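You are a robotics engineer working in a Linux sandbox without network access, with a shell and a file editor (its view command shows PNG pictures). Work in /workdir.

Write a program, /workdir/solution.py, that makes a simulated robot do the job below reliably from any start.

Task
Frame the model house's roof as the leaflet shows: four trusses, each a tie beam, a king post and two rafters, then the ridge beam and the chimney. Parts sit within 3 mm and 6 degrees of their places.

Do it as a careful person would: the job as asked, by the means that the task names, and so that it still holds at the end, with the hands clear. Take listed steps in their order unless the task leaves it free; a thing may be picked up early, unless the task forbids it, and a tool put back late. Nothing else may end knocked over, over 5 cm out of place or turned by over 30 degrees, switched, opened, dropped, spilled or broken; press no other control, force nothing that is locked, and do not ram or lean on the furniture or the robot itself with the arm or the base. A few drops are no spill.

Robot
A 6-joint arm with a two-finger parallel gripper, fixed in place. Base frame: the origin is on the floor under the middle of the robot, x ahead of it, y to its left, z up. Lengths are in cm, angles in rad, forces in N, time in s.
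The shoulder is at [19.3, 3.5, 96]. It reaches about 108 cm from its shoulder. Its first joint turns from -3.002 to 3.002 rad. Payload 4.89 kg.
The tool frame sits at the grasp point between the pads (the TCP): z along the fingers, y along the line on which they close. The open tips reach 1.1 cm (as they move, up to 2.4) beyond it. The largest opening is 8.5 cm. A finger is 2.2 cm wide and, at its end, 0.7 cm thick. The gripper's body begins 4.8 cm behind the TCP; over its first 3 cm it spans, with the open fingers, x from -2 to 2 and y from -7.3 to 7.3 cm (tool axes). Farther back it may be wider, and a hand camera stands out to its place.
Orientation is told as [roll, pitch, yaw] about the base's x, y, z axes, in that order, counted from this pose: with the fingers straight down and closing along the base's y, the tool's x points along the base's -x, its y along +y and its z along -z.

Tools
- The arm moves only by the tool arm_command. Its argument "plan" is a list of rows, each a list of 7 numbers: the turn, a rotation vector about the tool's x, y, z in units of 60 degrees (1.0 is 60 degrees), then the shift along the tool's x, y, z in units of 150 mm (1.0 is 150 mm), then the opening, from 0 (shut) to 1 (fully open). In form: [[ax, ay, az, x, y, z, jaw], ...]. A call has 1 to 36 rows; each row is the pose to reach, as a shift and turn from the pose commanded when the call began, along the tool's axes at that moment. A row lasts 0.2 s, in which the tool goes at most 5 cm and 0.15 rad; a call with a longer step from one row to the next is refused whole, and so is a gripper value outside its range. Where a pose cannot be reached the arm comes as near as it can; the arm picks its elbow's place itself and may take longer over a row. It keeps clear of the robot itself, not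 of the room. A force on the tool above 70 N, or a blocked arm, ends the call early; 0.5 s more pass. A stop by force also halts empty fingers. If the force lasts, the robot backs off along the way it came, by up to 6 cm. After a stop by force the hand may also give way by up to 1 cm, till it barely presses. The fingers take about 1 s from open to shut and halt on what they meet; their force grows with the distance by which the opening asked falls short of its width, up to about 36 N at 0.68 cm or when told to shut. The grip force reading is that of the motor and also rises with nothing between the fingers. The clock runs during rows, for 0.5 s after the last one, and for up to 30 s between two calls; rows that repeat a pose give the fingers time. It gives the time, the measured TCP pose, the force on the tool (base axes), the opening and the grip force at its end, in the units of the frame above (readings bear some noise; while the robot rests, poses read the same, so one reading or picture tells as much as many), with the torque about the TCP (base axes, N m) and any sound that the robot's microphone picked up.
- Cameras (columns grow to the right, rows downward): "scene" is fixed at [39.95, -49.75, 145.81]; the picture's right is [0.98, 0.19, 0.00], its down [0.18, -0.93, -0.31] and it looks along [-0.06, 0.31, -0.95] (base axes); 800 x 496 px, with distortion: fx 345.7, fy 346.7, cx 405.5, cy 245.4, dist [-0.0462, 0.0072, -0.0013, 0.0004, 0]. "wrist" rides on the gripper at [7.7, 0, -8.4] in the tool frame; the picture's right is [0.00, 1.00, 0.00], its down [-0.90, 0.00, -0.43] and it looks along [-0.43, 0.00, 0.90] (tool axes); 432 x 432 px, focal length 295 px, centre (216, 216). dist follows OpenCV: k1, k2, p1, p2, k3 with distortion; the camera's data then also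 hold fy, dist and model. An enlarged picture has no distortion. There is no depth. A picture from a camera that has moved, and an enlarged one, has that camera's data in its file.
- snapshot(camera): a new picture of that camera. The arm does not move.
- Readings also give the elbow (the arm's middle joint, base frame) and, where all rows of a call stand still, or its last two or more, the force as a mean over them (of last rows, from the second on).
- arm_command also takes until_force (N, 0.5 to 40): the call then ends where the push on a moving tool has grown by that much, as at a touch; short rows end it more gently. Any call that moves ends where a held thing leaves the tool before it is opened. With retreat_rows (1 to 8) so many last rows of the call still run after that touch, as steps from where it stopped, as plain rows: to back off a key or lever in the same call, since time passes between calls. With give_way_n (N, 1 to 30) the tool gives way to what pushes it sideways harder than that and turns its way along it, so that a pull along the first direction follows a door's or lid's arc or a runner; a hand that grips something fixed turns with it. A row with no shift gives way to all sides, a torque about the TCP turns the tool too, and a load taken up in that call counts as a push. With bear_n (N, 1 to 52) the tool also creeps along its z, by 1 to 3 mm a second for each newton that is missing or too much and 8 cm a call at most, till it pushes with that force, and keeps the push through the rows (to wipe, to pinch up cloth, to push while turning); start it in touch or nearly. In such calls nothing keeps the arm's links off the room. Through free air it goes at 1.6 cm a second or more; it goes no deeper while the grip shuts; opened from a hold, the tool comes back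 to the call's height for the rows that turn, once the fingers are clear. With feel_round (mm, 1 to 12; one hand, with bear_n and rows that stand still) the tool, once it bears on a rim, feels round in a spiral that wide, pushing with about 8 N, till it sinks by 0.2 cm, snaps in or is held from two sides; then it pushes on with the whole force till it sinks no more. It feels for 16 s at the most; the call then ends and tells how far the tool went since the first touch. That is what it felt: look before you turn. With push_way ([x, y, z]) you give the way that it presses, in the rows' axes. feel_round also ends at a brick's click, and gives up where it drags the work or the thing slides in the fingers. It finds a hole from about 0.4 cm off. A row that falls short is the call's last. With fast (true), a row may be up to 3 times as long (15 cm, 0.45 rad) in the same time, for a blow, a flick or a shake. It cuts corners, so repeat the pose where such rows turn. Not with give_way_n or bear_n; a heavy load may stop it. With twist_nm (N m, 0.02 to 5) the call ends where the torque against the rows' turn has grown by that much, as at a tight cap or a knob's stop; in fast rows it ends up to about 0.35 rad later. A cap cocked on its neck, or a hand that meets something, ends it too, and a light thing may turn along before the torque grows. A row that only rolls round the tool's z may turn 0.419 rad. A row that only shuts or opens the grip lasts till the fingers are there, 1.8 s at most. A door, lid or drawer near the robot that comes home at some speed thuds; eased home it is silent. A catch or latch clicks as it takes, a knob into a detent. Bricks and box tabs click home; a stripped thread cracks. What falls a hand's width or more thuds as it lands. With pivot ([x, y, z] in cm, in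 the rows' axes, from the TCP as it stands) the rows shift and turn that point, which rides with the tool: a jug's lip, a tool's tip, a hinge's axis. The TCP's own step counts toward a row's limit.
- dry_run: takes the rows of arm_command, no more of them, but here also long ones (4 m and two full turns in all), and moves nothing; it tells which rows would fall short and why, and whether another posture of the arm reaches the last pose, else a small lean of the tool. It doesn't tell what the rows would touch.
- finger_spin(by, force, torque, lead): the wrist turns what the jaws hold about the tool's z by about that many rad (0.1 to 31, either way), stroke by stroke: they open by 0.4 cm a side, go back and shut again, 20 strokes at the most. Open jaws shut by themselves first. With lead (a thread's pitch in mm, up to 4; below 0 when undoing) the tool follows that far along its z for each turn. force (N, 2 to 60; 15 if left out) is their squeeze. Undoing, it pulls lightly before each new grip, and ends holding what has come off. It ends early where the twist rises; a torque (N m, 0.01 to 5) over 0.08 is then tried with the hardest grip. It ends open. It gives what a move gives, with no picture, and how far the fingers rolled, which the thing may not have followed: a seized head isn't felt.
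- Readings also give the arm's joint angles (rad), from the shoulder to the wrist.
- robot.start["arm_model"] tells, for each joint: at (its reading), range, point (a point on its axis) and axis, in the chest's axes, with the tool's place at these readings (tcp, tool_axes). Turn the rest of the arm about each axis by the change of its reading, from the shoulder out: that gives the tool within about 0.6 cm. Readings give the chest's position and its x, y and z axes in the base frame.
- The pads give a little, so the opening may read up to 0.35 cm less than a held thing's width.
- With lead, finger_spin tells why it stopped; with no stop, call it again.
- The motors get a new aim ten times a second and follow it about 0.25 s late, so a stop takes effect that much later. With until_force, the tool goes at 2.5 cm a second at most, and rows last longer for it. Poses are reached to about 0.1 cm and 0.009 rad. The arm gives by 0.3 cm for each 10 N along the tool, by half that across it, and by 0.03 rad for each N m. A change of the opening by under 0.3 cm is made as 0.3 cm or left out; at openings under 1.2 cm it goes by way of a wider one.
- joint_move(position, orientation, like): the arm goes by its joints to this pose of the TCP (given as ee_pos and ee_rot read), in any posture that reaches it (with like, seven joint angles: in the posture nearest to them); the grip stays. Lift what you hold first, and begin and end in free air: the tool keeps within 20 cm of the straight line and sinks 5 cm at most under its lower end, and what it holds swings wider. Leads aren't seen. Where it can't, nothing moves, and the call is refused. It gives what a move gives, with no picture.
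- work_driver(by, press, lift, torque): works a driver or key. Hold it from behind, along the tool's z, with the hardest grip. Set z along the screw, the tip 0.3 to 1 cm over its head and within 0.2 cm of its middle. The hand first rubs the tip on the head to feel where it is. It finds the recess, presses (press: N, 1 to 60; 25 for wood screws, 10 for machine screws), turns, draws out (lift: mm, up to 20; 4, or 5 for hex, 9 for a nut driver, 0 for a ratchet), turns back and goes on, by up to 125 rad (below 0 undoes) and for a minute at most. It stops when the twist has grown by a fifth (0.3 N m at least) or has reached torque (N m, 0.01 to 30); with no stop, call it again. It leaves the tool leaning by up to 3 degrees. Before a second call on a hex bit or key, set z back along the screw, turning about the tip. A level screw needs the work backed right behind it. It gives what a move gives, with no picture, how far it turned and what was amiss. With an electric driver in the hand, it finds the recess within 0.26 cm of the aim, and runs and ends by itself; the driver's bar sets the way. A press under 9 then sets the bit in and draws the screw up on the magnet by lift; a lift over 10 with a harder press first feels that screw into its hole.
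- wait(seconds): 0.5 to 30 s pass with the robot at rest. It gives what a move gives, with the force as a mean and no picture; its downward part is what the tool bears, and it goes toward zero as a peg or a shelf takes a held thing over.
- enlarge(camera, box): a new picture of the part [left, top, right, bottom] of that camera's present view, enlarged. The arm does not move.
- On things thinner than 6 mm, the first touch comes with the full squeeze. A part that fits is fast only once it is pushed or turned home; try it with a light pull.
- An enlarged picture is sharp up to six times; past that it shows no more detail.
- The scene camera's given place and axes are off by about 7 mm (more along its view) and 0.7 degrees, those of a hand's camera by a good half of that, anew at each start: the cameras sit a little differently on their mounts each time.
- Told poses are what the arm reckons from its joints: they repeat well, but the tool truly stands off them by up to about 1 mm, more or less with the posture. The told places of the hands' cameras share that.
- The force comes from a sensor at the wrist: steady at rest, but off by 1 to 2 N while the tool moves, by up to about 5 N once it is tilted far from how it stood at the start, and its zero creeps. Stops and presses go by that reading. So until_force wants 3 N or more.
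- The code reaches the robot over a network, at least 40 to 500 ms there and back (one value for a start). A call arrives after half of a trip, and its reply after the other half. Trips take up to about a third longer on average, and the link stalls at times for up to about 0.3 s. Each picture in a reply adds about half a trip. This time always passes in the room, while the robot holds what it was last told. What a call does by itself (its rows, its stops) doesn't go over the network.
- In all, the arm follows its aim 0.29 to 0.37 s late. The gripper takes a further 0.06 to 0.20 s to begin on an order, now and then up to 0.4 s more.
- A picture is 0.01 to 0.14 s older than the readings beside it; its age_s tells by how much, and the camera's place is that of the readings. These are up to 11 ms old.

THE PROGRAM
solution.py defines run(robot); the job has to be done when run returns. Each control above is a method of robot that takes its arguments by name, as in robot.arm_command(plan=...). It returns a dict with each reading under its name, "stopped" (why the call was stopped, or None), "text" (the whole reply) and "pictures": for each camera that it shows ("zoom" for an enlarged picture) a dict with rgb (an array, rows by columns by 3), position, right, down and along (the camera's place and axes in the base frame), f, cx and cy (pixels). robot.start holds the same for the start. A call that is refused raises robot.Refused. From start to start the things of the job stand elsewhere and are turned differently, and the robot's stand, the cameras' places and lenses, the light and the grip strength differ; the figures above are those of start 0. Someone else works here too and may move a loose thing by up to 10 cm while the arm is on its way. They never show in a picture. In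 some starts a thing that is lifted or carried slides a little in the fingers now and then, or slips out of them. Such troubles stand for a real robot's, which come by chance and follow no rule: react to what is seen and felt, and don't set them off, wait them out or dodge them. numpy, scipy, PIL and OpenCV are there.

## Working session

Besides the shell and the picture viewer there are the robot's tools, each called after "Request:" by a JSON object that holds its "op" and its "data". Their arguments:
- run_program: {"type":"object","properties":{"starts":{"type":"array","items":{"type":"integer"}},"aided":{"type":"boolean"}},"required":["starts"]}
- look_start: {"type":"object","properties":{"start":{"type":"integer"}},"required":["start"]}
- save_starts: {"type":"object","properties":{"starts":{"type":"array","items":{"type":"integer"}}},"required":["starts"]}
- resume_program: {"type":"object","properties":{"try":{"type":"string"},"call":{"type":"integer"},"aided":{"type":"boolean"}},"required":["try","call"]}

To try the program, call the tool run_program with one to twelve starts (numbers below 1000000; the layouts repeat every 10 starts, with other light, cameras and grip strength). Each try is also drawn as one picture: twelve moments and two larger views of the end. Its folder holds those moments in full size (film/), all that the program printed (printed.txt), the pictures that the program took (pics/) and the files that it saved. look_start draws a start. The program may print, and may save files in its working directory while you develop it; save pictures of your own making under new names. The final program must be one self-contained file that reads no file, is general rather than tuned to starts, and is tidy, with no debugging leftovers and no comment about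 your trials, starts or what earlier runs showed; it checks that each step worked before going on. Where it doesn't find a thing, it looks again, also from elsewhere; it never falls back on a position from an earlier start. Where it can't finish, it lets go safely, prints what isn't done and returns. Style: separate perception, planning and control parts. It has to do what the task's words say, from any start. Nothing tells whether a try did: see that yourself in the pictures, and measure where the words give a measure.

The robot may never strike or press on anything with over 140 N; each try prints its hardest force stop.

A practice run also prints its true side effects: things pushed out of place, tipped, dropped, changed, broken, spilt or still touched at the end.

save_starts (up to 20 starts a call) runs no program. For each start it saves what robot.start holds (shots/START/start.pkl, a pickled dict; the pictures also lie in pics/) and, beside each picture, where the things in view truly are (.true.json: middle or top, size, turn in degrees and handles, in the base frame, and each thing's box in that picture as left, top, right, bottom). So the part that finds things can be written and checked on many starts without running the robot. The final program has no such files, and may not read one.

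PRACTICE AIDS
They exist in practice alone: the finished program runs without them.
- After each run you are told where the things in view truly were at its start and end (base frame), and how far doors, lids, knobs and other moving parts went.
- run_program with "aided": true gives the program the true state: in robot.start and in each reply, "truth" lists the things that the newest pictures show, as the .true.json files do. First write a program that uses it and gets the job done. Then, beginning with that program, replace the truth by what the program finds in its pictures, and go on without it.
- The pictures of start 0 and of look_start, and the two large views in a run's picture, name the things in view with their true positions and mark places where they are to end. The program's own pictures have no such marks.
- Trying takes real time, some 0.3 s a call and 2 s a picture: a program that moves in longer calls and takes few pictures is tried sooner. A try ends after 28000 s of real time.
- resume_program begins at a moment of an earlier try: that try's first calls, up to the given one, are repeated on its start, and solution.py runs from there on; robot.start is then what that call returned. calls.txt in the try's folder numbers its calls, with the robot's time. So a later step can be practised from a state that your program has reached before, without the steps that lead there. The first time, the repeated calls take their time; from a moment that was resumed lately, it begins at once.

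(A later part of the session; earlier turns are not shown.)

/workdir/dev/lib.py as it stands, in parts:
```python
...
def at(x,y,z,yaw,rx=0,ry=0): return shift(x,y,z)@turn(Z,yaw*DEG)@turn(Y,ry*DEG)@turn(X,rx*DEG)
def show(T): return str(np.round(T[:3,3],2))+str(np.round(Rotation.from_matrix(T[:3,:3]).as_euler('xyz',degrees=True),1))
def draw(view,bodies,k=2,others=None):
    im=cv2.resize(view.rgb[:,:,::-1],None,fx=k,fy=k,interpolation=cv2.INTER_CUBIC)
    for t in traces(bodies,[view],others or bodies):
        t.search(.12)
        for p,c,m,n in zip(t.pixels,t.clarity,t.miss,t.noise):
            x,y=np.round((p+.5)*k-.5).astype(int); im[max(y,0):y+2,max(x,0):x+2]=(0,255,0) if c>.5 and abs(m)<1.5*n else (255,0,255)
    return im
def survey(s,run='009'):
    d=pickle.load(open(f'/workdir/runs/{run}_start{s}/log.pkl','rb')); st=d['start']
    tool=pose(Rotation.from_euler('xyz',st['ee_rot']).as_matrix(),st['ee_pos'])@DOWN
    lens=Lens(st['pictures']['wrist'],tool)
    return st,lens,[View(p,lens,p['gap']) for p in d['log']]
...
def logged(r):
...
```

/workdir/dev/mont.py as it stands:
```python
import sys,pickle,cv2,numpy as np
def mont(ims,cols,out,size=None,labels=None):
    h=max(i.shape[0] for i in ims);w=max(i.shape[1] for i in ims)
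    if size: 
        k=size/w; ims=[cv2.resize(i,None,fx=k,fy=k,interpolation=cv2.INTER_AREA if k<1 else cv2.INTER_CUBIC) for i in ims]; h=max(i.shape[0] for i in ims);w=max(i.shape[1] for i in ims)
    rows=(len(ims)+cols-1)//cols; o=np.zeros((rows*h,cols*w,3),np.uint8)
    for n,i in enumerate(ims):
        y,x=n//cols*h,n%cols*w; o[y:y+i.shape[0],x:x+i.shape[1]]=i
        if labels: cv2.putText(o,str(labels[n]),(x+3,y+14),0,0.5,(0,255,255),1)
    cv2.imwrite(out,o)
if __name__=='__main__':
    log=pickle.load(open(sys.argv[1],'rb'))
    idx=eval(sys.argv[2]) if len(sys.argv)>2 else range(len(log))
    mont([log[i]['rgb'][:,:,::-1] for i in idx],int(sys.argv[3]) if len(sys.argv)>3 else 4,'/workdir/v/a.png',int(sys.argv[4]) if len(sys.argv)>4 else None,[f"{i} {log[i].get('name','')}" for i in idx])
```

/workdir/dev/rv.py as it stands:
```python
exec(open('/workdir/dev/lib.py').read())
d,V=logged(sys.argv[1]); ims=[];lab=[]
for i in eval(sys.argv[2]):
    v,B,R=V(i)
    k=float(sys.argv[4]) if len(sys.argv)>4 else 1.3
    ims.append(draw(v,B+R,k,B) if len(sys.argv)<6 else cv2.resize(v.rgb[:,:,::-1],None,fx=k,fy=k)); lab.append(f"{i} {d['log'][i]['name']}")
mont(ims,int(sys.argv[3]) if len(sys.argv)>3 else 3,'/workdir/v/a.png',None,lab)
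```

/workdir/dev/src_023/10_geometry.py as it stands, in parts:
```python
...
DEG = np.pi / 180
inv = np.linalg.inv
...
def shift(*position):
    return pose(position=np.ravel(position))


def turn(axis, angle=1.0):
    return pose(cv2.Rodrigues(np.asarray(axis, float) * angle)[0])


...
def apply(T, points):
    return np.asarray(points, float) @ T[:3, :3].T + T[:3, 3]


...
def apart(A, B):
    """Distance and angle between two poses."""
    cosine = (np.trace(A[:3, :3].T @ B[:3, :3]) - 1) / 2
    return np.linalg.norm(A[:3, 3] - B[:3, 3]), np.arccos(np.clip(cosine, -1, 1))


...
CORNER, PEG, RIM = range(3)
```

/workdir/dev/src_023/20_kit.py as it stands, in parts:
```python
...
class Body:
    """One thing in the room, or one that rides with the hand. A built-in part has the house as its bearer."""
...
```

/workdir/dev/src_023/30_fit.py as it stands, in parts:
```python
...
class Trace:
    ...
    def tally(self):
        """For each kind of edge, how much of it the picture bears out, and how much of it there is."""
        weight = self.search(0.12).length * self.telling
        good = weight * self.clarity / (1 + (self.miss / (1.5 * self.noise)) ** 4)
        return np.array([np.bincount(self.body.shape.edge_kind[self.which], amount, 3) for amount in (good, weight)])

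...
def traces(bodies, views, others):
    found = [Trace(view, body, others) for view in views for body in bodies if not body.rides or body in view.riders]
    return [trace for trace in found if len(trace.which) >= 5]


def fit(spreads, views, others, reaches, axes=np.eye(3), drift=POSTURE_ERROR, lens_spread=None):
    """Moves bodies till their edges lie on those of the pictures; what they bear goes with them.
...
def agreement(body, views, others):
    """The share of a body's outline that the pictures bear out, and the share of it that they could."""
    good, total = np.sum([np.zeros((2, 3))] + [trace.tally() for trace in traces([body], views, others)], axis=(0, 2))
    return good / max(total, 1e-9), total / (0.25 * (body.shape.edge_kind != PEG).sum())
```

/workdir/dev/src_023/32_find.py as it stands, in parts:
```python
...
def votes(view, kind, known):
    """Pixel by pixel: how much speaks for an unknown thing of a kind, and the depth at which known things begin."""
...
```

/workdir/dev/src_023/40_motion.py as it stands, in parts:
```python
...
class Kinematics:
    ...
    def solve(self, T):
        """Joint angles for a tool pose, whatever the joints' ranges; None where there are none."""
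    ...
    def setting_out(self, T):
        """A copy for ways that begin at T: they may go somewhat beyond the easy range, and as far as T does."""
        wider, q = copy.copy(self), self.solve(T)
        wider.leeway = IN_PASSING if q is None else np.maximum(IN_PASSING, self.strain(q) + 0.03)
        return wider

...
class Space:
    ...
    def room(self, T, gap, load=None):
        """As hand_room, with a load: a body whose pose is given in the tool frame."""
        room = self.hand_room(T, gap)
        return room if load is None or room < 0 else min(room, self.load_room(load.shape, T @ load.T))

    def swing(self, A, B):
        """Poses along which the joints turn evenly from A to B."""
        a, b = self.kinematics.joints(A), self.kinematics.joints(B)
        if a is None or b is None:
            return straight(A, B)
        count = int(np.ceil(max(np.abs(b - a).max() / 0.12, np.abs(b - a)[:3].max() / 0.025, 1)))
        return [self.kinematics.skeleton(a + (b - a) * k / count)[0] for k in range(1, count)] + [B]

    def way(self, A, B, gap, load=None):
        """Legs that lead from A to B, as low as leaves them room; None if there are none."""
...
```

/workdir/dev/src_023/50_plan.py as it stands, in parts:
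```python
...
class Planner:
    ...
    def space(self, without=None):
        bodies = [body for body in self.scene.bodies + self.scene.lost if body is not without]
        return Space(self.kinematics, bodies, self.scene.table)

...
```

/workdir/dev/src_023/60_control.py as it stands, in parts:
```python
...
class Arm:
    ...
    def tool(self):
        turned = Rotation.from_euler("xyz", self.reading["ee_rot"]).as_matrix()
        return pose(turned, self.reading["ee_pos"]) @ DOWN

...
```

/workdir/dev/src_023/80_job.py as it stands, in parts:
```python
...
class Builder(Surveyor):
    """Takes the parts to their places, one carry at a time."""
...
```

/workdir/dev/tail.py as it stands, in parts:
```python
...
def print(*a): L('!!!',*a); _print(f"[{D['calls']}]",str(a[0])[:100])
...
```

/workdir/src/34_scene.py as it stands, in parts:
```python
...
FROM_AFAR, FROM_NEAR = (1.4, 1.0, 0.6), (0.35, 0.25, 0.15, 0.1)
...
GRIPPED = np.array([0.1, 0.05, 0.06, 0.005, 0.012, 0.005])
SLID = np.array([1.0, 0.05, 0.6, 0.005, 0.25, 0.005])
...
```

```bash
cd /workdir && export OMP_NUM_THREADS=1 OPENBLAS_NUM_THREADS=1 && cat > dev/t2.py <<'E'
exec(open('/workdir/dev/lib.py').read())
d,V=logged('023_start57')
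class R: start=d['start']
b=Builder(R); sc=b.scene
h=Body('house',at(39.38,49.37,74.58,-43.3,0,.6)); sc.house=h; sc.bodies=[h]; sc.table=74.58
print([p['name'] for p in d['log'][:9]])
for p in d['log'][:8]: print(show(p['tool']),b.kinematics.solve(p['tool']).round(2))
P=b.planner.survey(d['log'][5]['tool'],8.5,0)
for A,B in zip(P,P[1:]):
    w=b.planner.way(A,B,8.5)
    print(A[:3,3].round(1),b.kinematics.solve(A).round(2),w and len(w))
    if w is None:
        sp=b.planner.space(); sp.kinematics=b.kinematics.setting_out(A)
        for T in sp.swing(A,B)[::3]: print('    ',T[:3,3].round(1),b.kinematics.solve(T).round(2),round(sp.room(T,8.5),1))
print(b.kinematics.low,b.kinematics.high)
E
python3 dev/t2.py
```

```text
['2 find_house', '4 find_house', '6 look_round', '8 look_round', '10 look_round', '12 look_round', '14 view_table', '16 view_table', '18 find_house']
[ 33.94  41.45 109.2 ][-180.    -0.2 -124.3] [ 0.71 -0.02  1.72  1.7   1.57 -0.27]
[ 50.22  23.54 109.21][ 179.8    0.  -152. ] [ 0.22 -0.01  1.71  1.7   1.57 -0.27]
[ 41.32  55.63 104.81][-179.9  -10.5 -122.3] [ 0.81  0.49  1.16  1.47  1.61 -0.19]
[ 32.01  40.76 102.81][-180.    27.8 -122.6] [ 0.63 -0.22  2.26  2.49  1.4  -0.33]
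[54.81 47.01 99.37][ 141.9   -5.9 -113.1] [ 0.42  0.72  0.97  1.14  1.16 -0.83]
[27.85 64.11 99.49][-141.9   -5.7 -131.4] [1.24 0.69 1.05 1.37 2.14 0.47]
[-13.15  59.34 106.56][-180.     0.1  -72.4] [ 1.67  0.29  1.44  1.73  1.57 -0.21]
[  7.13  46.51 106.58][-179.9    0.1  -91.1] [ 1.25 -0.09  1.86  1.77  1.57 -0.3 ]
[-13.1  59.4 106.6] [ 1.66  0.29  1.43  1.72  1.57 -0.22] 1
[  7.2  46.6 106.6] [ 1.25 -0.09  1.86  1.76  1.57 -0.29] None
     [  8.2  46.2 106.6] [ 1.23 -0.1   1.86  1.76  1.57 -0.29] 3.0
     [ 11.3  45.1 106.7] [ 1.15 -0.12  1.88  1.76  1.57 -0.3 ] 3.0
     [ 14.2  43.8 106.7] [ 1.08 -0.14  1.9   1.75  1.57 -0.31] 3.0
     [ 16.9  42.4 106.7] [ 1.01 -0.16  1.91  1.75  1.57 -0.31] 3.0
     [ 19.5  40.7 106.7] [ 0.93 -0.19  1.93  1.75  1.57 -0.32] 3.0
     [ 21.9  39.  106.7] [ 0.86 -0.21  1.95  1.74  1.57 -0.33] 3.0
     [ 24.1  37.1 106.7] [ 0.78 -0.23  1.97  1.74  1.57 -0.33] 3.0
     [ 26.1  35.1 106.6] [ 0.71 -0.25  1.98  1.73  1.57 -0.34] -9.0
[ 27.4  33.7 106.6] [ 0.66 -0.27  2.    1.73  1.57 -0.34] 1
[ 47.6  20.8 106.6] [ 0.17 -0.09  1.86  1.76  1.57 -0.29] 1
[ 67.9   7.9 106.6] [-0.09  0.29  1.43  1.72  1.57 -0.22] 1
[ 77.6  23.1 106.6] [ 0.13  0.62  0.94  1.56  1.57 -0.18] 1
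[ 57.3  36.  106.6] [ 0.4   0.3   1.42  1.72  1.57 -0.22] 1
[ 37.1  48.9 106.6] [ 0.77  0.18  1.57  1.75  1.57 -0.23] 1
[ 16.8  61.7 106.6] [ 1.18  0.3   1.42  1.72  1.57 -0.22] 1
[ -3.4  74.6 106.6] [ 1.52  0.62  0.94  1.56  1.57 -0.18] 1
[  6.2  79.  106.6] [ 1.4   0.75  0.73  1.48  1.57 -0.17] 1
[ 26.5  76.9 106.6] [ 1.14  0.77  0.7   1.46  1.57 -0.17] 1
[ 46.7  64.  106.6] [ 0.83  0.64  0.91  1.55  1.57 -0.18] 1
[ 67.   51.2 106.6] [ 0.53  0.77  0.7   1.46  1.57 -0.17] 1
[-2.907 -1.598  0.36  -1.092  0.4   -2.994] [2.907 1.895 2.7   4.705 2.74  2.994]
```

```bash
cd /workdir && for s in "53 294 306" "61 459 470" "62 692 704" "62 770 826" "55 1522 1531" "54 668 701"; do set -- $s; echo "== $1"; dev/lg 023_start$1 $2 $3 170 | grep -v "grip\|checkpoint\|route" | cut -c1-170; done; grep -h "detect holder" runs/023_start{53,61,62}/log.txt | cut -c1-100
```

```text
== 53
[301] examine pic 101 holder True 0.94 True [37.15 85.07 73.92][-0. 0. 134.7] moved [1.05 -0.15 0.][-0. -0. 0.6]
[301] !!! Trying again: the holder may have moved.
[301] PUT holder
[304] sight pic 102 load 0.99 slid [-0.01 0.02] -0.1 holder 0.99 [0.04 0.12] off [0.02 0.15 4.98] [-0.2 -0.1 -0.2]
== 61
[466] examine pic 149 holder True 0.93 True [43.71 70.63 73.93][-0. 0. 136.4] moved [-0.01 -0.01 -0.][-0. -0. 0.2]
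[466] !!! Trying again: the holder may have moved.
[466] PUT holder
[469] sight pic 150 load 0.93 slid [-0.01 0.04] 0.0 holder 0.72 [-0.07 0.01] off [0.04 -0.05 4.93] [-0.1 -0.2 0.3]
== 62
[693] tell_apart -0.05 load 
[699] examine pic 214 holder True 0.93 True [29.64 77.81 73.98][-0. 0. 133.6] moved [-0.01 0.03 -0.][-0. -0. 0.2]
[699] !!! Trying again: the holder may have moved.
[699] PUT holder
[702] sight pic 215 load 0.95 slid [0. 0.02] 0.2 holder 0.99 [-0. 0.02] off [0.01 0.01 4.99] [-0. -0.4 -0.1]
== 62
[772] PUT chimney
[774] sight pic 238 load 0.72 slid [-0.33 0.76] -29.0 house 0.79 [-0.03 -0.01] off [-3.39 -0.03 15.42] [0. 29. -0.1]
[777] sight pic 239 load 0.80 slid [0.01 0.] -0.0 house 0.56 [-0.02 -0.02] off [0.03 -0.01 2.44] [-0.1 0.1 -0.1]
[778] press True twist 0.09 dF [0.3 0.7 -0.3] short [0.02 0.06 -0.05]
[779] press False twist 0.03 dF [-1.1 -0.3 2.3] short [0. -0.06 0.67]
[780] sight pic 240 load 0.75 slid [-0. 0.] -0.0 house 0.66 [0.01 -0.01] off [-0.04 -0.05 0.46] [-0.1 -0.1 -0.1]
[782] sight pic 241 load 0.79 slid [-0. 0.] 0.0 house 0.58 [-0. 0.01] off [0.02 0. 3.23] [-0.1 -0.1 -0.2]
[784] sight pic 242 load 0.80 slid [-0. 0.] 0.0 house 0.57 [-0.01 0.01] off [0. -0.01 2.41] [-0.1 -0.1 0.3]
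[785] press True twist 0.01 dF [-1. -0.2 0.9] short [0.04 -0.01 0.07]
[786] press True twist 0.18 dF [2.1 2. 0.2] short [-0. -0.02 -0.02]
[787] sight pic 243 load 0.69 slid [-0.17 -0.79] 31.3 house 0.88 [0.01 -0.01] off [3.17 0.01 1.51] [0.1 -31.7 -0.3]
[789] sight pic 244 load 0.82 slid [-0. 0.] -0.5 house 0.84 [0.02 -0.] off [3.09 0.01 4.91] [-0.1 -30.8 -0.3]
[802] examine pic 249 house True 0.77 True [47.64 47.01 73.95][0. 0. 46.1] moved [0.03 0. 0.][-0. -0. -0.]
[802] !!! Trying again: the house may have moved.
[802] PUT chimney
[804] sight pic 250 load 0.65 slid [0.05 -0.29] 30.4 house 0.87 [-0.01 0.02] off [3.27 -0.04 16.51] [0. -30.4 0.1]
[807] sight pic 251 load 0.90 slid [-0.01 -0.] -0.5 house 0.86 [-0.05 -0.] off [0.02 -0.02 2.5] [0. 0.5 -0.1]
[809] press False twist 0.01 dF [0.3 -0.2 0.2] short [0.01 0.02 0.49]
[811] sight pic 252 load 0.90 slid [-0. -0.] -0.0 house 0.87 [0.01 -0.] off [0.02 0.03 3.32] [0. -0.1 -0.1]
[813] sight pic 253 load 0.90 slid [0. 0.] 0.0 house 0.87 [-0.01 0.] off [0.03 -0.05 2.47] [0. -0.1 0.]
[814] press True twist 0.02 dF [-0.6 0.2 0.4] short [0.02 -0.05 0.]
[815] press True twist 0.05 dF [-1.3 -1.7 6.1] short [0.02 -0. 0.28]
[816] sight pic 254 load 0.92 slid [-0.01 0.] -0.1 house 0.86 [0.01 -0.] off [-0.02 -0.01 0.09] [0. 0.1 0.1]
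[819] follow pic 255 chimney True 0.56 False [39.04 38.08 75.11][-0.1 -0.3 46.2] moved [0.09 -0.01 -0.07][-0.1 -0.4 0.1]
[819] ENTER chimney True [0.06 -0.01 -0.04][-0.1 -0.2 0.1]
[826] ROOF house 0.64 [0.07 -0.] [0.63, 0.44, 0.54, 0.63, 0.68, 0.56, 0.44, 0.68, 0.83, 0.82, 0.81, 0.84, 0.85, 0.83, 0.84, 0.81, 0.79, 0.75]
[826] !!! The roof is framed.
[826] END cpu 324
== 55
[1524] ROOF house 0.76 [0.02 0.11] [0.61, 0.54, 0.64, 0.69, 0.64, 0.53, 0.56, 0.68, 0.86, 0.85, 0.86, 0.81, 0.84, 0.88, 0.88, 0.91, 0.82]
[1524] TAKE chimney [73.16 57.05 73.98][-0. -0. 72.3] tip [0. 0. 10.9] lean 0 camz 0.00
[1526] follow pic 454 chimney True 0.60 True [73.1 56.84 73.98][-0. -0. 70.7] moved [-0.23 -0. 0.][-0. -0. -1.6]
[1530] examine pic 456 chimney True 0.88 False [73.21 56.96 74.06][0. -0.2 70.9] moved [0.15 -0.06 0.08][0. -0.2 0.2]
[1530] !!! Trying again: a chimney is not where it was.
[1530] TAKE chimney [73.21 56.96 74.06][0. -0.2 70.9] tip [0. -0. 11.] lean 0 camz 0.00
== 54
[668] follow pic 213 chimney True 0.74 True [37.2 87. 73.98][-0. -0. 130.3] moved [-0.03 0.07 -0.][-0. -0. -0.9]
[671] PUT chimney
[673] sight pic 214 load 0.86 slid [0.03 -0.02] 0.5 house 0.66 [-0.08 -0.04] off [0.14 -0.02 15.48] [-0. -0.5 -0.3]
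[676] sight pic 215 load 0.89 slid [-0.01 0.02] 0.0 house 0.91 [-0.03 0.02] off [-0.01 -0.07 2.38] [-0.2 -0.1 0.1]
[678] press True twist 0.28 dF [1.3 -1.6 1.] short [-0. -0.09 0.05]
[680] sight pic 216 load 0.90 slid [0. 0.] 0.3 house 0.88 [0.02 -0.01] off [-0.03 0.01 3.25] [-0.1 -0.4 -0.2]
[682] sight pic 217 load 0.87 slid [0.01 0.01] 0.1 house 0.91 [0. 0.] off [-0.01 -0.03 2.48] [0.2 0.2 -0.1]
[683] press False twist 0.03 dF [-0.2 0.4 1.3] short [0.02 0.05 0.47]
[685] sight pic 218 load 0.90 slid [0.01 0.01] 0.1 house 0.89 [-0.02 -0.] off [0.02 0. 3.21] [0. -0.2 -0.2]
[687] sight pic 219 load 0.85 slid [0.01 0.01] 0.1 house 0.91 [0.01 -0.01] off [0.03 0.02 2.44] [-0.2 0.1 0.4]
[689] press True twist 0.08 dF [-1.3 -1.5 10.4] short [0.05 0.04 0.48]
[690] send 2 [8.0] False off [0.22 -0.19 -1.61] 0.013 F [-0.1, -1.4, 0.4] M [0.16, -0.01, 0.07] gap 3.59 stopped in row 2: it sank and bears again, or is held from t 
[691] press True twist 0.25 dF [2.1 -0.9 4.9] short [0.1 -0.05 0.17]
[692] sight pic 220 load 0.87 slid [0.02 0.02] -0.1 house 0.87 [-0.01 0.01] off [0.16 0.04 -0.02] [0.1 -0.7 0.]
[695] follow pic 221 chimney True 0.81 False [47.86 56.02 75.17][0. 0.2 -44.9] moved [-0.27 -0.01 -0.02][0. 1. -0.1]
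[695] ENTER chimney True [-0.03 0.04 -0.03][0.2 0.2 -0.1]
[701] ROOF house 0.64 [-0. 0.03] [0.59, 0.44, 0.68, 0.72, 0.64, 0.46, 0.46, 0.64, 0.79, 0.85, 0.82, 0.86, 0.8, 0.87, 0.88, 0.85, 0.88, 0.82]
[701] !!! The roof is framed.
[701] END cpu 133
[42 t=59] detect holder [([37.0, 85.2, 74.9], 0.77, True)] missing 0 0.6s
[42 t=62] detect holder [([43.7, 70.6, 74.9], 0.7, True)] missing 0 0.6s
[42 t=56] detect holder [([29.6, 77.6, 75.0], 0.75, True)] missing 0 0.5s
```

```bash
cd /workdir && export OMP_NUM_THREADS=1 OPENBLAS_NUM_THREADS=1 && dev/lg 023_start62 760 772 200 | grep "TAKE\|route\|follow"; python3 dev/rv.py 023_start62 "(237,238,240,243,250,251)" 3 1
```

```text
[761] follow pic 233 ridge True 0.85 False [47.72 47.02 88.84][-0. -0.3 -43.8] moved [0.06 0. 0.07][-0. -0.1 0.]
[767] route chimney [30.6 84.2 80.5] 4.7 [(4.0, 5.6, 'house', 'lean 0 camz 0.00')] 1.9s
[767] TAKE chimney [30.55 84.17 74.02][-0. -0. 163.3] tip [0. 0. 11.9] lean 0 camz 0.00
[769] follow pic 237 chimney True 0.88 True [30.52 84.12 74.02][-0. -0. 162.] moved [0.02 0.05 -0.][-0. 0. -1.2]
```

View /workdir/v/a.png

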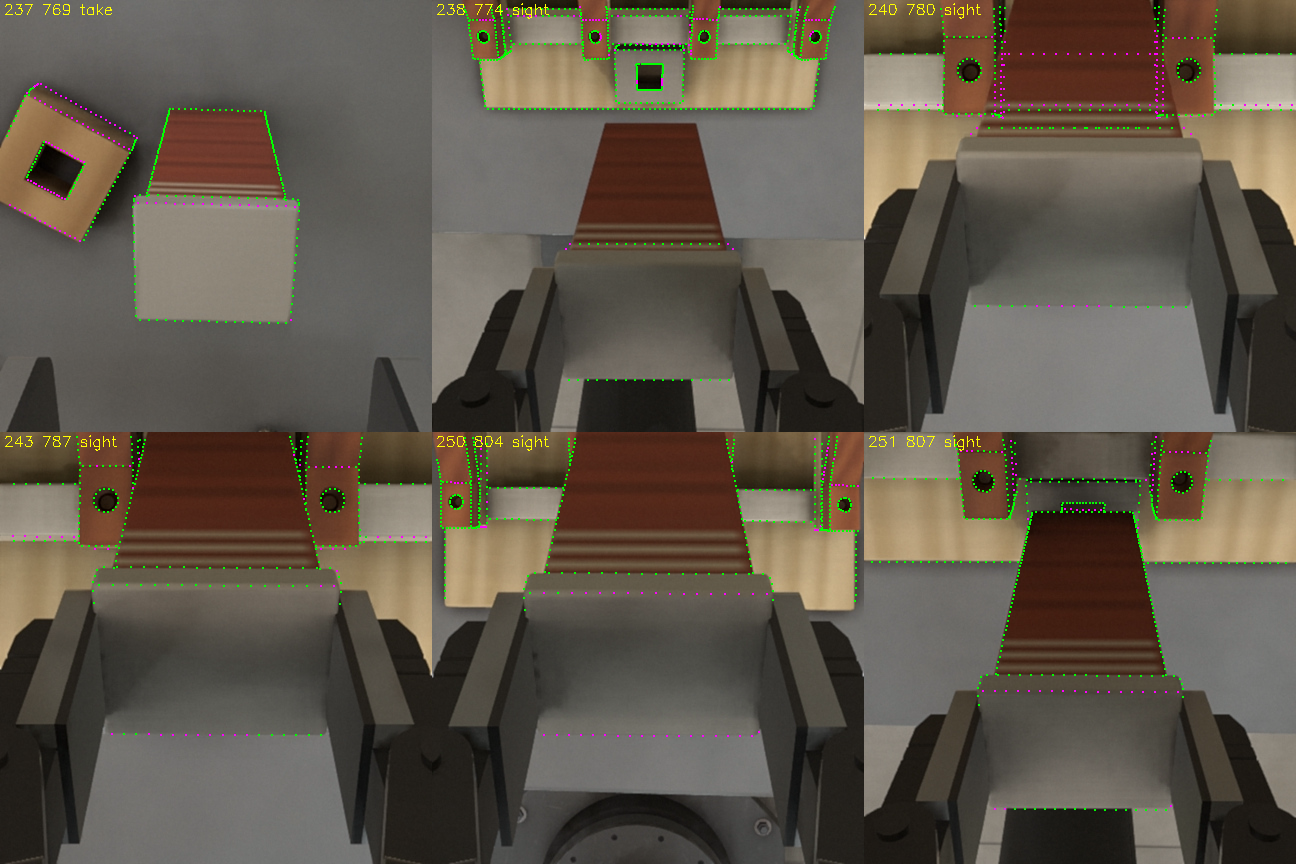

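```bash
cd /workdir && export OMP_NUM_THREADS=1 OPENBLAS_NUM_THREADS=1 && cat > dev/t3.py <<'E'
# collects, for logged sights and made-up slides, all hypotheses of the load tracker
exec(open('/workdir/dev/lib.py').read())
rng=np.random.default_rng(1); OUT=[]
PAD=shift(0,0,1.5)
slides = [shift(x, 0, z) @ turn(Y, angle) for angle in (0, -0.15, 0.15, -0.3, 0.3, -0.5, 0.5) for x, z in ((0, 0), (-0.6, 0), (0.6, 0), (0, 0.6))]
def hyps(v,B,start,true):
    rider=v.riders[-1]; H=[]
    known=[b for b in B]; keep=v.riders; v.riders=keep[:-1]
    vote,nearest=votes(v,rider.kind,[b for b in B if b.kind=='house']+[b for b in B if b.kind!='house']); v.riders=keep
    for number, slide in enumerate([np.eye(4)] + slides):
        rider.T = v.tool @ PAD @ slide @ inv(PAD) @ start
        fit({rider: SLID if number else GRIPPED}, [v], B, (0.45, 0.45)[:2 * number] + FROM_NEAR, v.tool[:3, :3])
        good, total = sum([t.tally() for t in traces([rider], [v], B)], np.zeros((2, 3)))
        L=inv(v.tool)@rider.T; n=0.25*(rider.shape.edge_kind!=PEG).sum()
        S=inv(PAD)@L@inv(start)@PAD
        err=np.linalg.norm(apply(L,rider.shape.corners)-apply(true,rider.shape.corners),axis=1).max()
        H.append((*(good/n),*(total/n),np.linalg.norm(S[:3,3]),apart(S,np.eye(4))[1],err))
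    return np.array(H)
for s in sys.argv[2:]:
    d,V=logged(s); lastok=None
    for i,p in enumerate(d['log']):
        if not p['name'].endswith('sight') or not p.get('riders'): continue
        k=p['riders'][-1][0]
        special=s=='023_start62' and i in (238,239,240,241,242,243,250)
        if not special and rng.random()>{'rafter':.2,'tie':.5,'post':.5}.get(k,1): continue
        v,B,R=V(i); true=inv(v.tool)@R[-1].T
        if special: v2,_,R2=V(251); true=inv(v2.tool)@R2[-1].T
        elif agreement(R[-1],[v],B)[0]<.8: continue
        for name,S in (('none',shift(rng.normal(0,.06,3)*(1,0,1))),('shift',shift(apply(turn(Y,rng.uniform(0,6.3)),(rng.uniform(.25,.9),0,0)))),('turn',turn(Y,rng.choice((-1,1))*rng.uniform(2,15)*DEG))):
            OUT.append((s,i,k,name,hyps(v,B,PAD@S@inv(PAD)@true,true)))
pickle.dump(OUT,open(sys.argv[1],'wb'))
E
(python3 dev/t3.py /tmp/h1.pkl 023_start53 023_start54 023_start58 023_start59 > /tmp/old.txt 2>&1 &) ; timeout 570 python3 dev/t3.py /tmp/h2.pkl 023_start62 023_start60 023_start61 023_start66; cat /tmp/old.txt; ls -la /tmp/h?.pkl
```

```text
-rw-r--r-- 1 agent agent 680424 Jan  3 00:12 /tmp/h1.pkl
-rw-r--r-- 1 agent agent 795812 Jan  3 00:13 /tmp/h2.pkl
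```

```bash
cd /workdir && cat > dev/t.py <<'E'
import pickle,numpy as np,collections
np.set_printoptions(suppress=True,linewidth=200,precision=2)
O=pickle.load(open('/tmp/h1.pkl','rb'))+pickle.load(open('/tmp/h2.pkl','rb'))
def cur(H):
    g,t=H[:,:3].sum(1),H[:,3:6].sum(1); s=(g+.06*(np.arange(len(H))==0))/(t+.06)
    n=next((k for k in range(len(H)) if s[k]>.88),len(H)-1); return s[:n+1].argmax()
def lr(base,bonus,pa,pd,stop,w=1):
    def f(H):
        W=np.array([1,w,w]); g,t=H[:,:3]@W,H[:,3:6]@W; s=g-base*t+bonus*(np.arange(len(H))==0)-pa*H[:,7]-pd*H[:,6]
        if (g[0]+.06)/(t[0]+.06)>stop: return 0
        return s.argmax()
    return f
V={'cur':cur,'.6/.03/.1/.03':lr(.6,.03,.1,.03,.9),'.6/.02/.2/.05':lr(.6,.02,.2,.05,.9),'.5/.03/.2/.05':lr(.5,.03,.2,.05,.9),'.7/.02/.1/.03':lr(.7,.02,.1,.03,.9),'w2':lr(.6,.03,.1,.03,.9,2),'nostop':lr(.6,.03,.1,.03,1.1),'best':lambda H:H[:,8].argmin()}
print(list(V))
for k in ('tie','post','rafter','ridge','chimney'):
    for n in ('none','shift','turn'):
        C=[o[4] for o in O if o[2]==k and o[3]==n]
        E={vn:np.array([H[f(H),8] for H in C]) for vn,f in V.items()}
        print(f'{k:8}{n:6}{len(C):3}',' | '.join(f"{(e>.15).sum():2} {(e>.4).sum():2} {(e>1).sum():2}" for e in E.values()))
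print([o[4] for o in O if o[0]=='023_start62' and o[1]==238][0][[0,1,2,3,4,5,9,21,22,25,26]])
E
python3 dev/t.py
```

```text
['cur', '.6/.03/.1/.03', '.6/.02/.2/.05', '.5/.03/.2/.05', '.7/.02/.1/.03', 'w2', 'nostop', 'best']
tie     none   28  0  0  0 |  1  0  0 |  4  0  0 |  2  0  0 |  4  0  0 |  4  0  0 |  1  0  0 |  0  0  0
tie     shift  28 11  0  0 | 10  0  0 |  9  0  0 |  9  0  0 | 10  0  0 | 13  0  0 | 10  0  0 |  1  0  0
tie     turn   28 13  3  0 | 11  1  0 | 11  1  0 | 10  1  0 | 11  1  0 | 12  1  0 | 11  1  0 |  0  0  0
post    none   55  1  0  0 |  2  0  0 |  3  0  0 |  2  0  0 |  3  0  0 |  5  0  0 |  3  0  0 |  1  0  0
post    shift  55 20  3  0 | 20  2  0 | 20  2  0 | 20  2  0 | 20  2  0 | 20  2  0 | 20  2  0 | 14  1  0
post    turn   55 22  2  0 | 17  2  0 | 17  2  0 | 17  2  0 | 18  2  0 | 21  3  0 | 17  2  0 | 12  0  0
rafter  none   85  1  0  0 |  2  0  0 |  2  0  0 |  2  0  0 |  2  0  0 |  2  0  0 |  2  0  0 |  1  0  0
rafter  shift  85 22  7  1 | 21  6  1 | 20  7  0 | 21  7  1 | 21  6  0 | 20  6  0 | 19  6  1 | 13  2  0
rafter  turn   85 25  8  0 | 20  4  0 | 20  4  0 | 20  5  0 | 20  4  0 | 21  5  0 | 17  4  0 | 11  1  0
ridge   none   24  0  0  0 |  0  0  0 |  0  0  0 |  0  0  0 |  0  0  0 |  0  0  0 |  0  0  0 |  0  0  0
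ridge   shift  24  0  0  0 |  0  0  0 |  0  0  0 |  0  0  0 |  0  0  0 |  0  0  0 |  0  0  0 |  0  0  0
ridge   turn   24  1  0  0 |  0  0  0 |  0  0  0 |  0  0  0 |  0  0  0 |  0  0  0 |  0  0  0 |  0  0  0
chimney none   38  7  5  1 |  7  5  1 |  7  5  1 |  7  5  1 |  7  5  1 |  7  5  1 |  8  6  2 |  7  0  0
chimney shift  38 24  9  2 | 20  9  1 | 20  8  1 | 20  9  0 | 20  7  1 | 20  9  1 | 20  9  1 | 16  2  0
chimney turn   38 23  8  2 | 21  7  1 | 21  8  2 | 21  7  1 | 21  8  2 | 21  7  1 | 21  7  1 | 19  3  0
[[0.47 0.   0.   0.79 0.   0.   0.08 0.03 0.32]
 [0.4  0.   0.   0.79 0.   0.   0.65 0.06 0.75]
 [0.48 0.   0.   0.7  0.   0.   0.28 0.1  1.09]
 [0.26 0.   0.   0.88 0.   0.   1.64 0.03 1.65]
 [0.46 0.   0.   0.78 0.   0.   0.87 0.04 1.04]
 [0.44 0.   0.   0.66 0.   0.   0.48 0.17 1.79]
 [0.28 0.   0.   0.86 0.   0.   1.15 0.09 2.19]
 [0.39 0.   0.   0.47 0.   0.   0.61 0.49 6.26]
 [0.14 0.   0.   0.36 0.   0.   1.94 0.6  7.4 ]
 [0.09 0.   0.   0.73 0.   0.   0.91 0.66 7.97]
 [0.17 0.   0.   0.83 0.   0.   0.91 0.52 5.8 ]]
```

```bash
cd /workdir && export OMP_NUM_THREADS=1 OPENBLAS_NUM_THREADS=1 && grep -h -A3 "TAKE chimney" runs/02[13]_start*/log.txt | grep "TAKE\|grip" | cut -d' ' -f3- | sed 's/.*tip/tip/' | paste - - | cut -c1-90; cat > dev/t2.py <<'E'
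exec(open('/workdir/dev/lib.py').read())
d,V=logged('023_start62'); v2,B2,R2=V(251); true=inv(v2.tool)@R2[-1].T
v,B,R=V(238); R[-1].T=v.tool@true
ims=[draw(v,R,2,B)]
fit({R[-1]:GRIPPED},[v],B,FROM_NEAR,v.tool[:3,:3]); print(agreement(R[-1],[v],B),show(inv(v.tool)@R[-1].T@inv(true)))
ims.append(draw(v2,R2,2,B2))
cv2.imwrite('v/a.png',np.hstack([im[100:864,100:764] for im in ims]))
E
python3 dev/t2.py
```

```text
tip [-0.4  0.   5.6] lean 45 camz 0.71	  grip 0 gap 3.59 42.8 F [1.2, -0.1, -0.1]
tip [ 0. -0. 12.] lean 0 camz 0.00	  grip 0 gap 3.2 38.9 F [-0.1, 1.1, 1.7]
tip [ 0.   0.  11.9] lean 0 camz 0.00	  grip 0 gap 4.0 26.4 F [-0.1, 0.6, 0.8]
tip [-0.4  0.   5.6] lean 45 camz 0.71	  grip 0 gap 3.6 33.0 F [-0.5, 3.1, 1.7]
tip [-0.4  0.   5.6] lean 45 camz 0.71	  grip 0 gap 3.6 27.3 F [0.6, -1.2, -0.4]
tip [0.4 0.  5.6] lean 45 camz 0.71	  grip 0 gap 3.59 39.3 F [-2.2, 0.0, 1.3]
tip [-0.1  0.  11.9] lean 15 camz -0.26	  grip 0 gap 4.01 20.3 F [-1.2, -1.0, 0.7]
tip [0.4 0.  5.6] lean 45 camz 0.71	  grip 0 gap 3.59 33.8 F [-0.7, 1.7, 1.1]
tip [ 0.   0.  10.9] lean 0 camz 0.00	tip [ 0. -0. 11.] lean 0 camz 0.00
  grip 0 gap 3.17 21.7 F [-1.3, 1.0, -0.3]	tip [ 0.  0. 12.] lean 0 camz 0.00
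  grip 0 gap 3.2 23.0 F [-0.5, 0.3, 0.6]	tip [0.4 0.  5.6] lean 45 camz 0.71
  grip 0 gap 3.59 40.1 F [-1.7, -0.3, 0.3]	tip [-0.4  0.   5.6] lean 45 camz 0.71
  grip 0 gap 3.6 33.7 F [0.2, -1.6, -0.5]	tip [ 0. -0. 12.] lean 0 camz 0.00
  grip 0 gap 3.19 34.1 F [0.3, 1.0, -0.1]	tip [ 0.   0.  11.9] lean 0 camz 0.00
  grip 0 gap 3.99 36.1 F [-0.8, -1.7, 0.2]	tip [-0.4  0.   5.6] lean 45 camz 0.71
  grip 0 gap 3.59 39.7 F [0.6, -0.9, -1.3]	
(np.float64(0.5810178607498842), np.float64(0.790497226009288)) [ 0.09  0.   -0.04][ 0.1 -1.6 -0. ]
```

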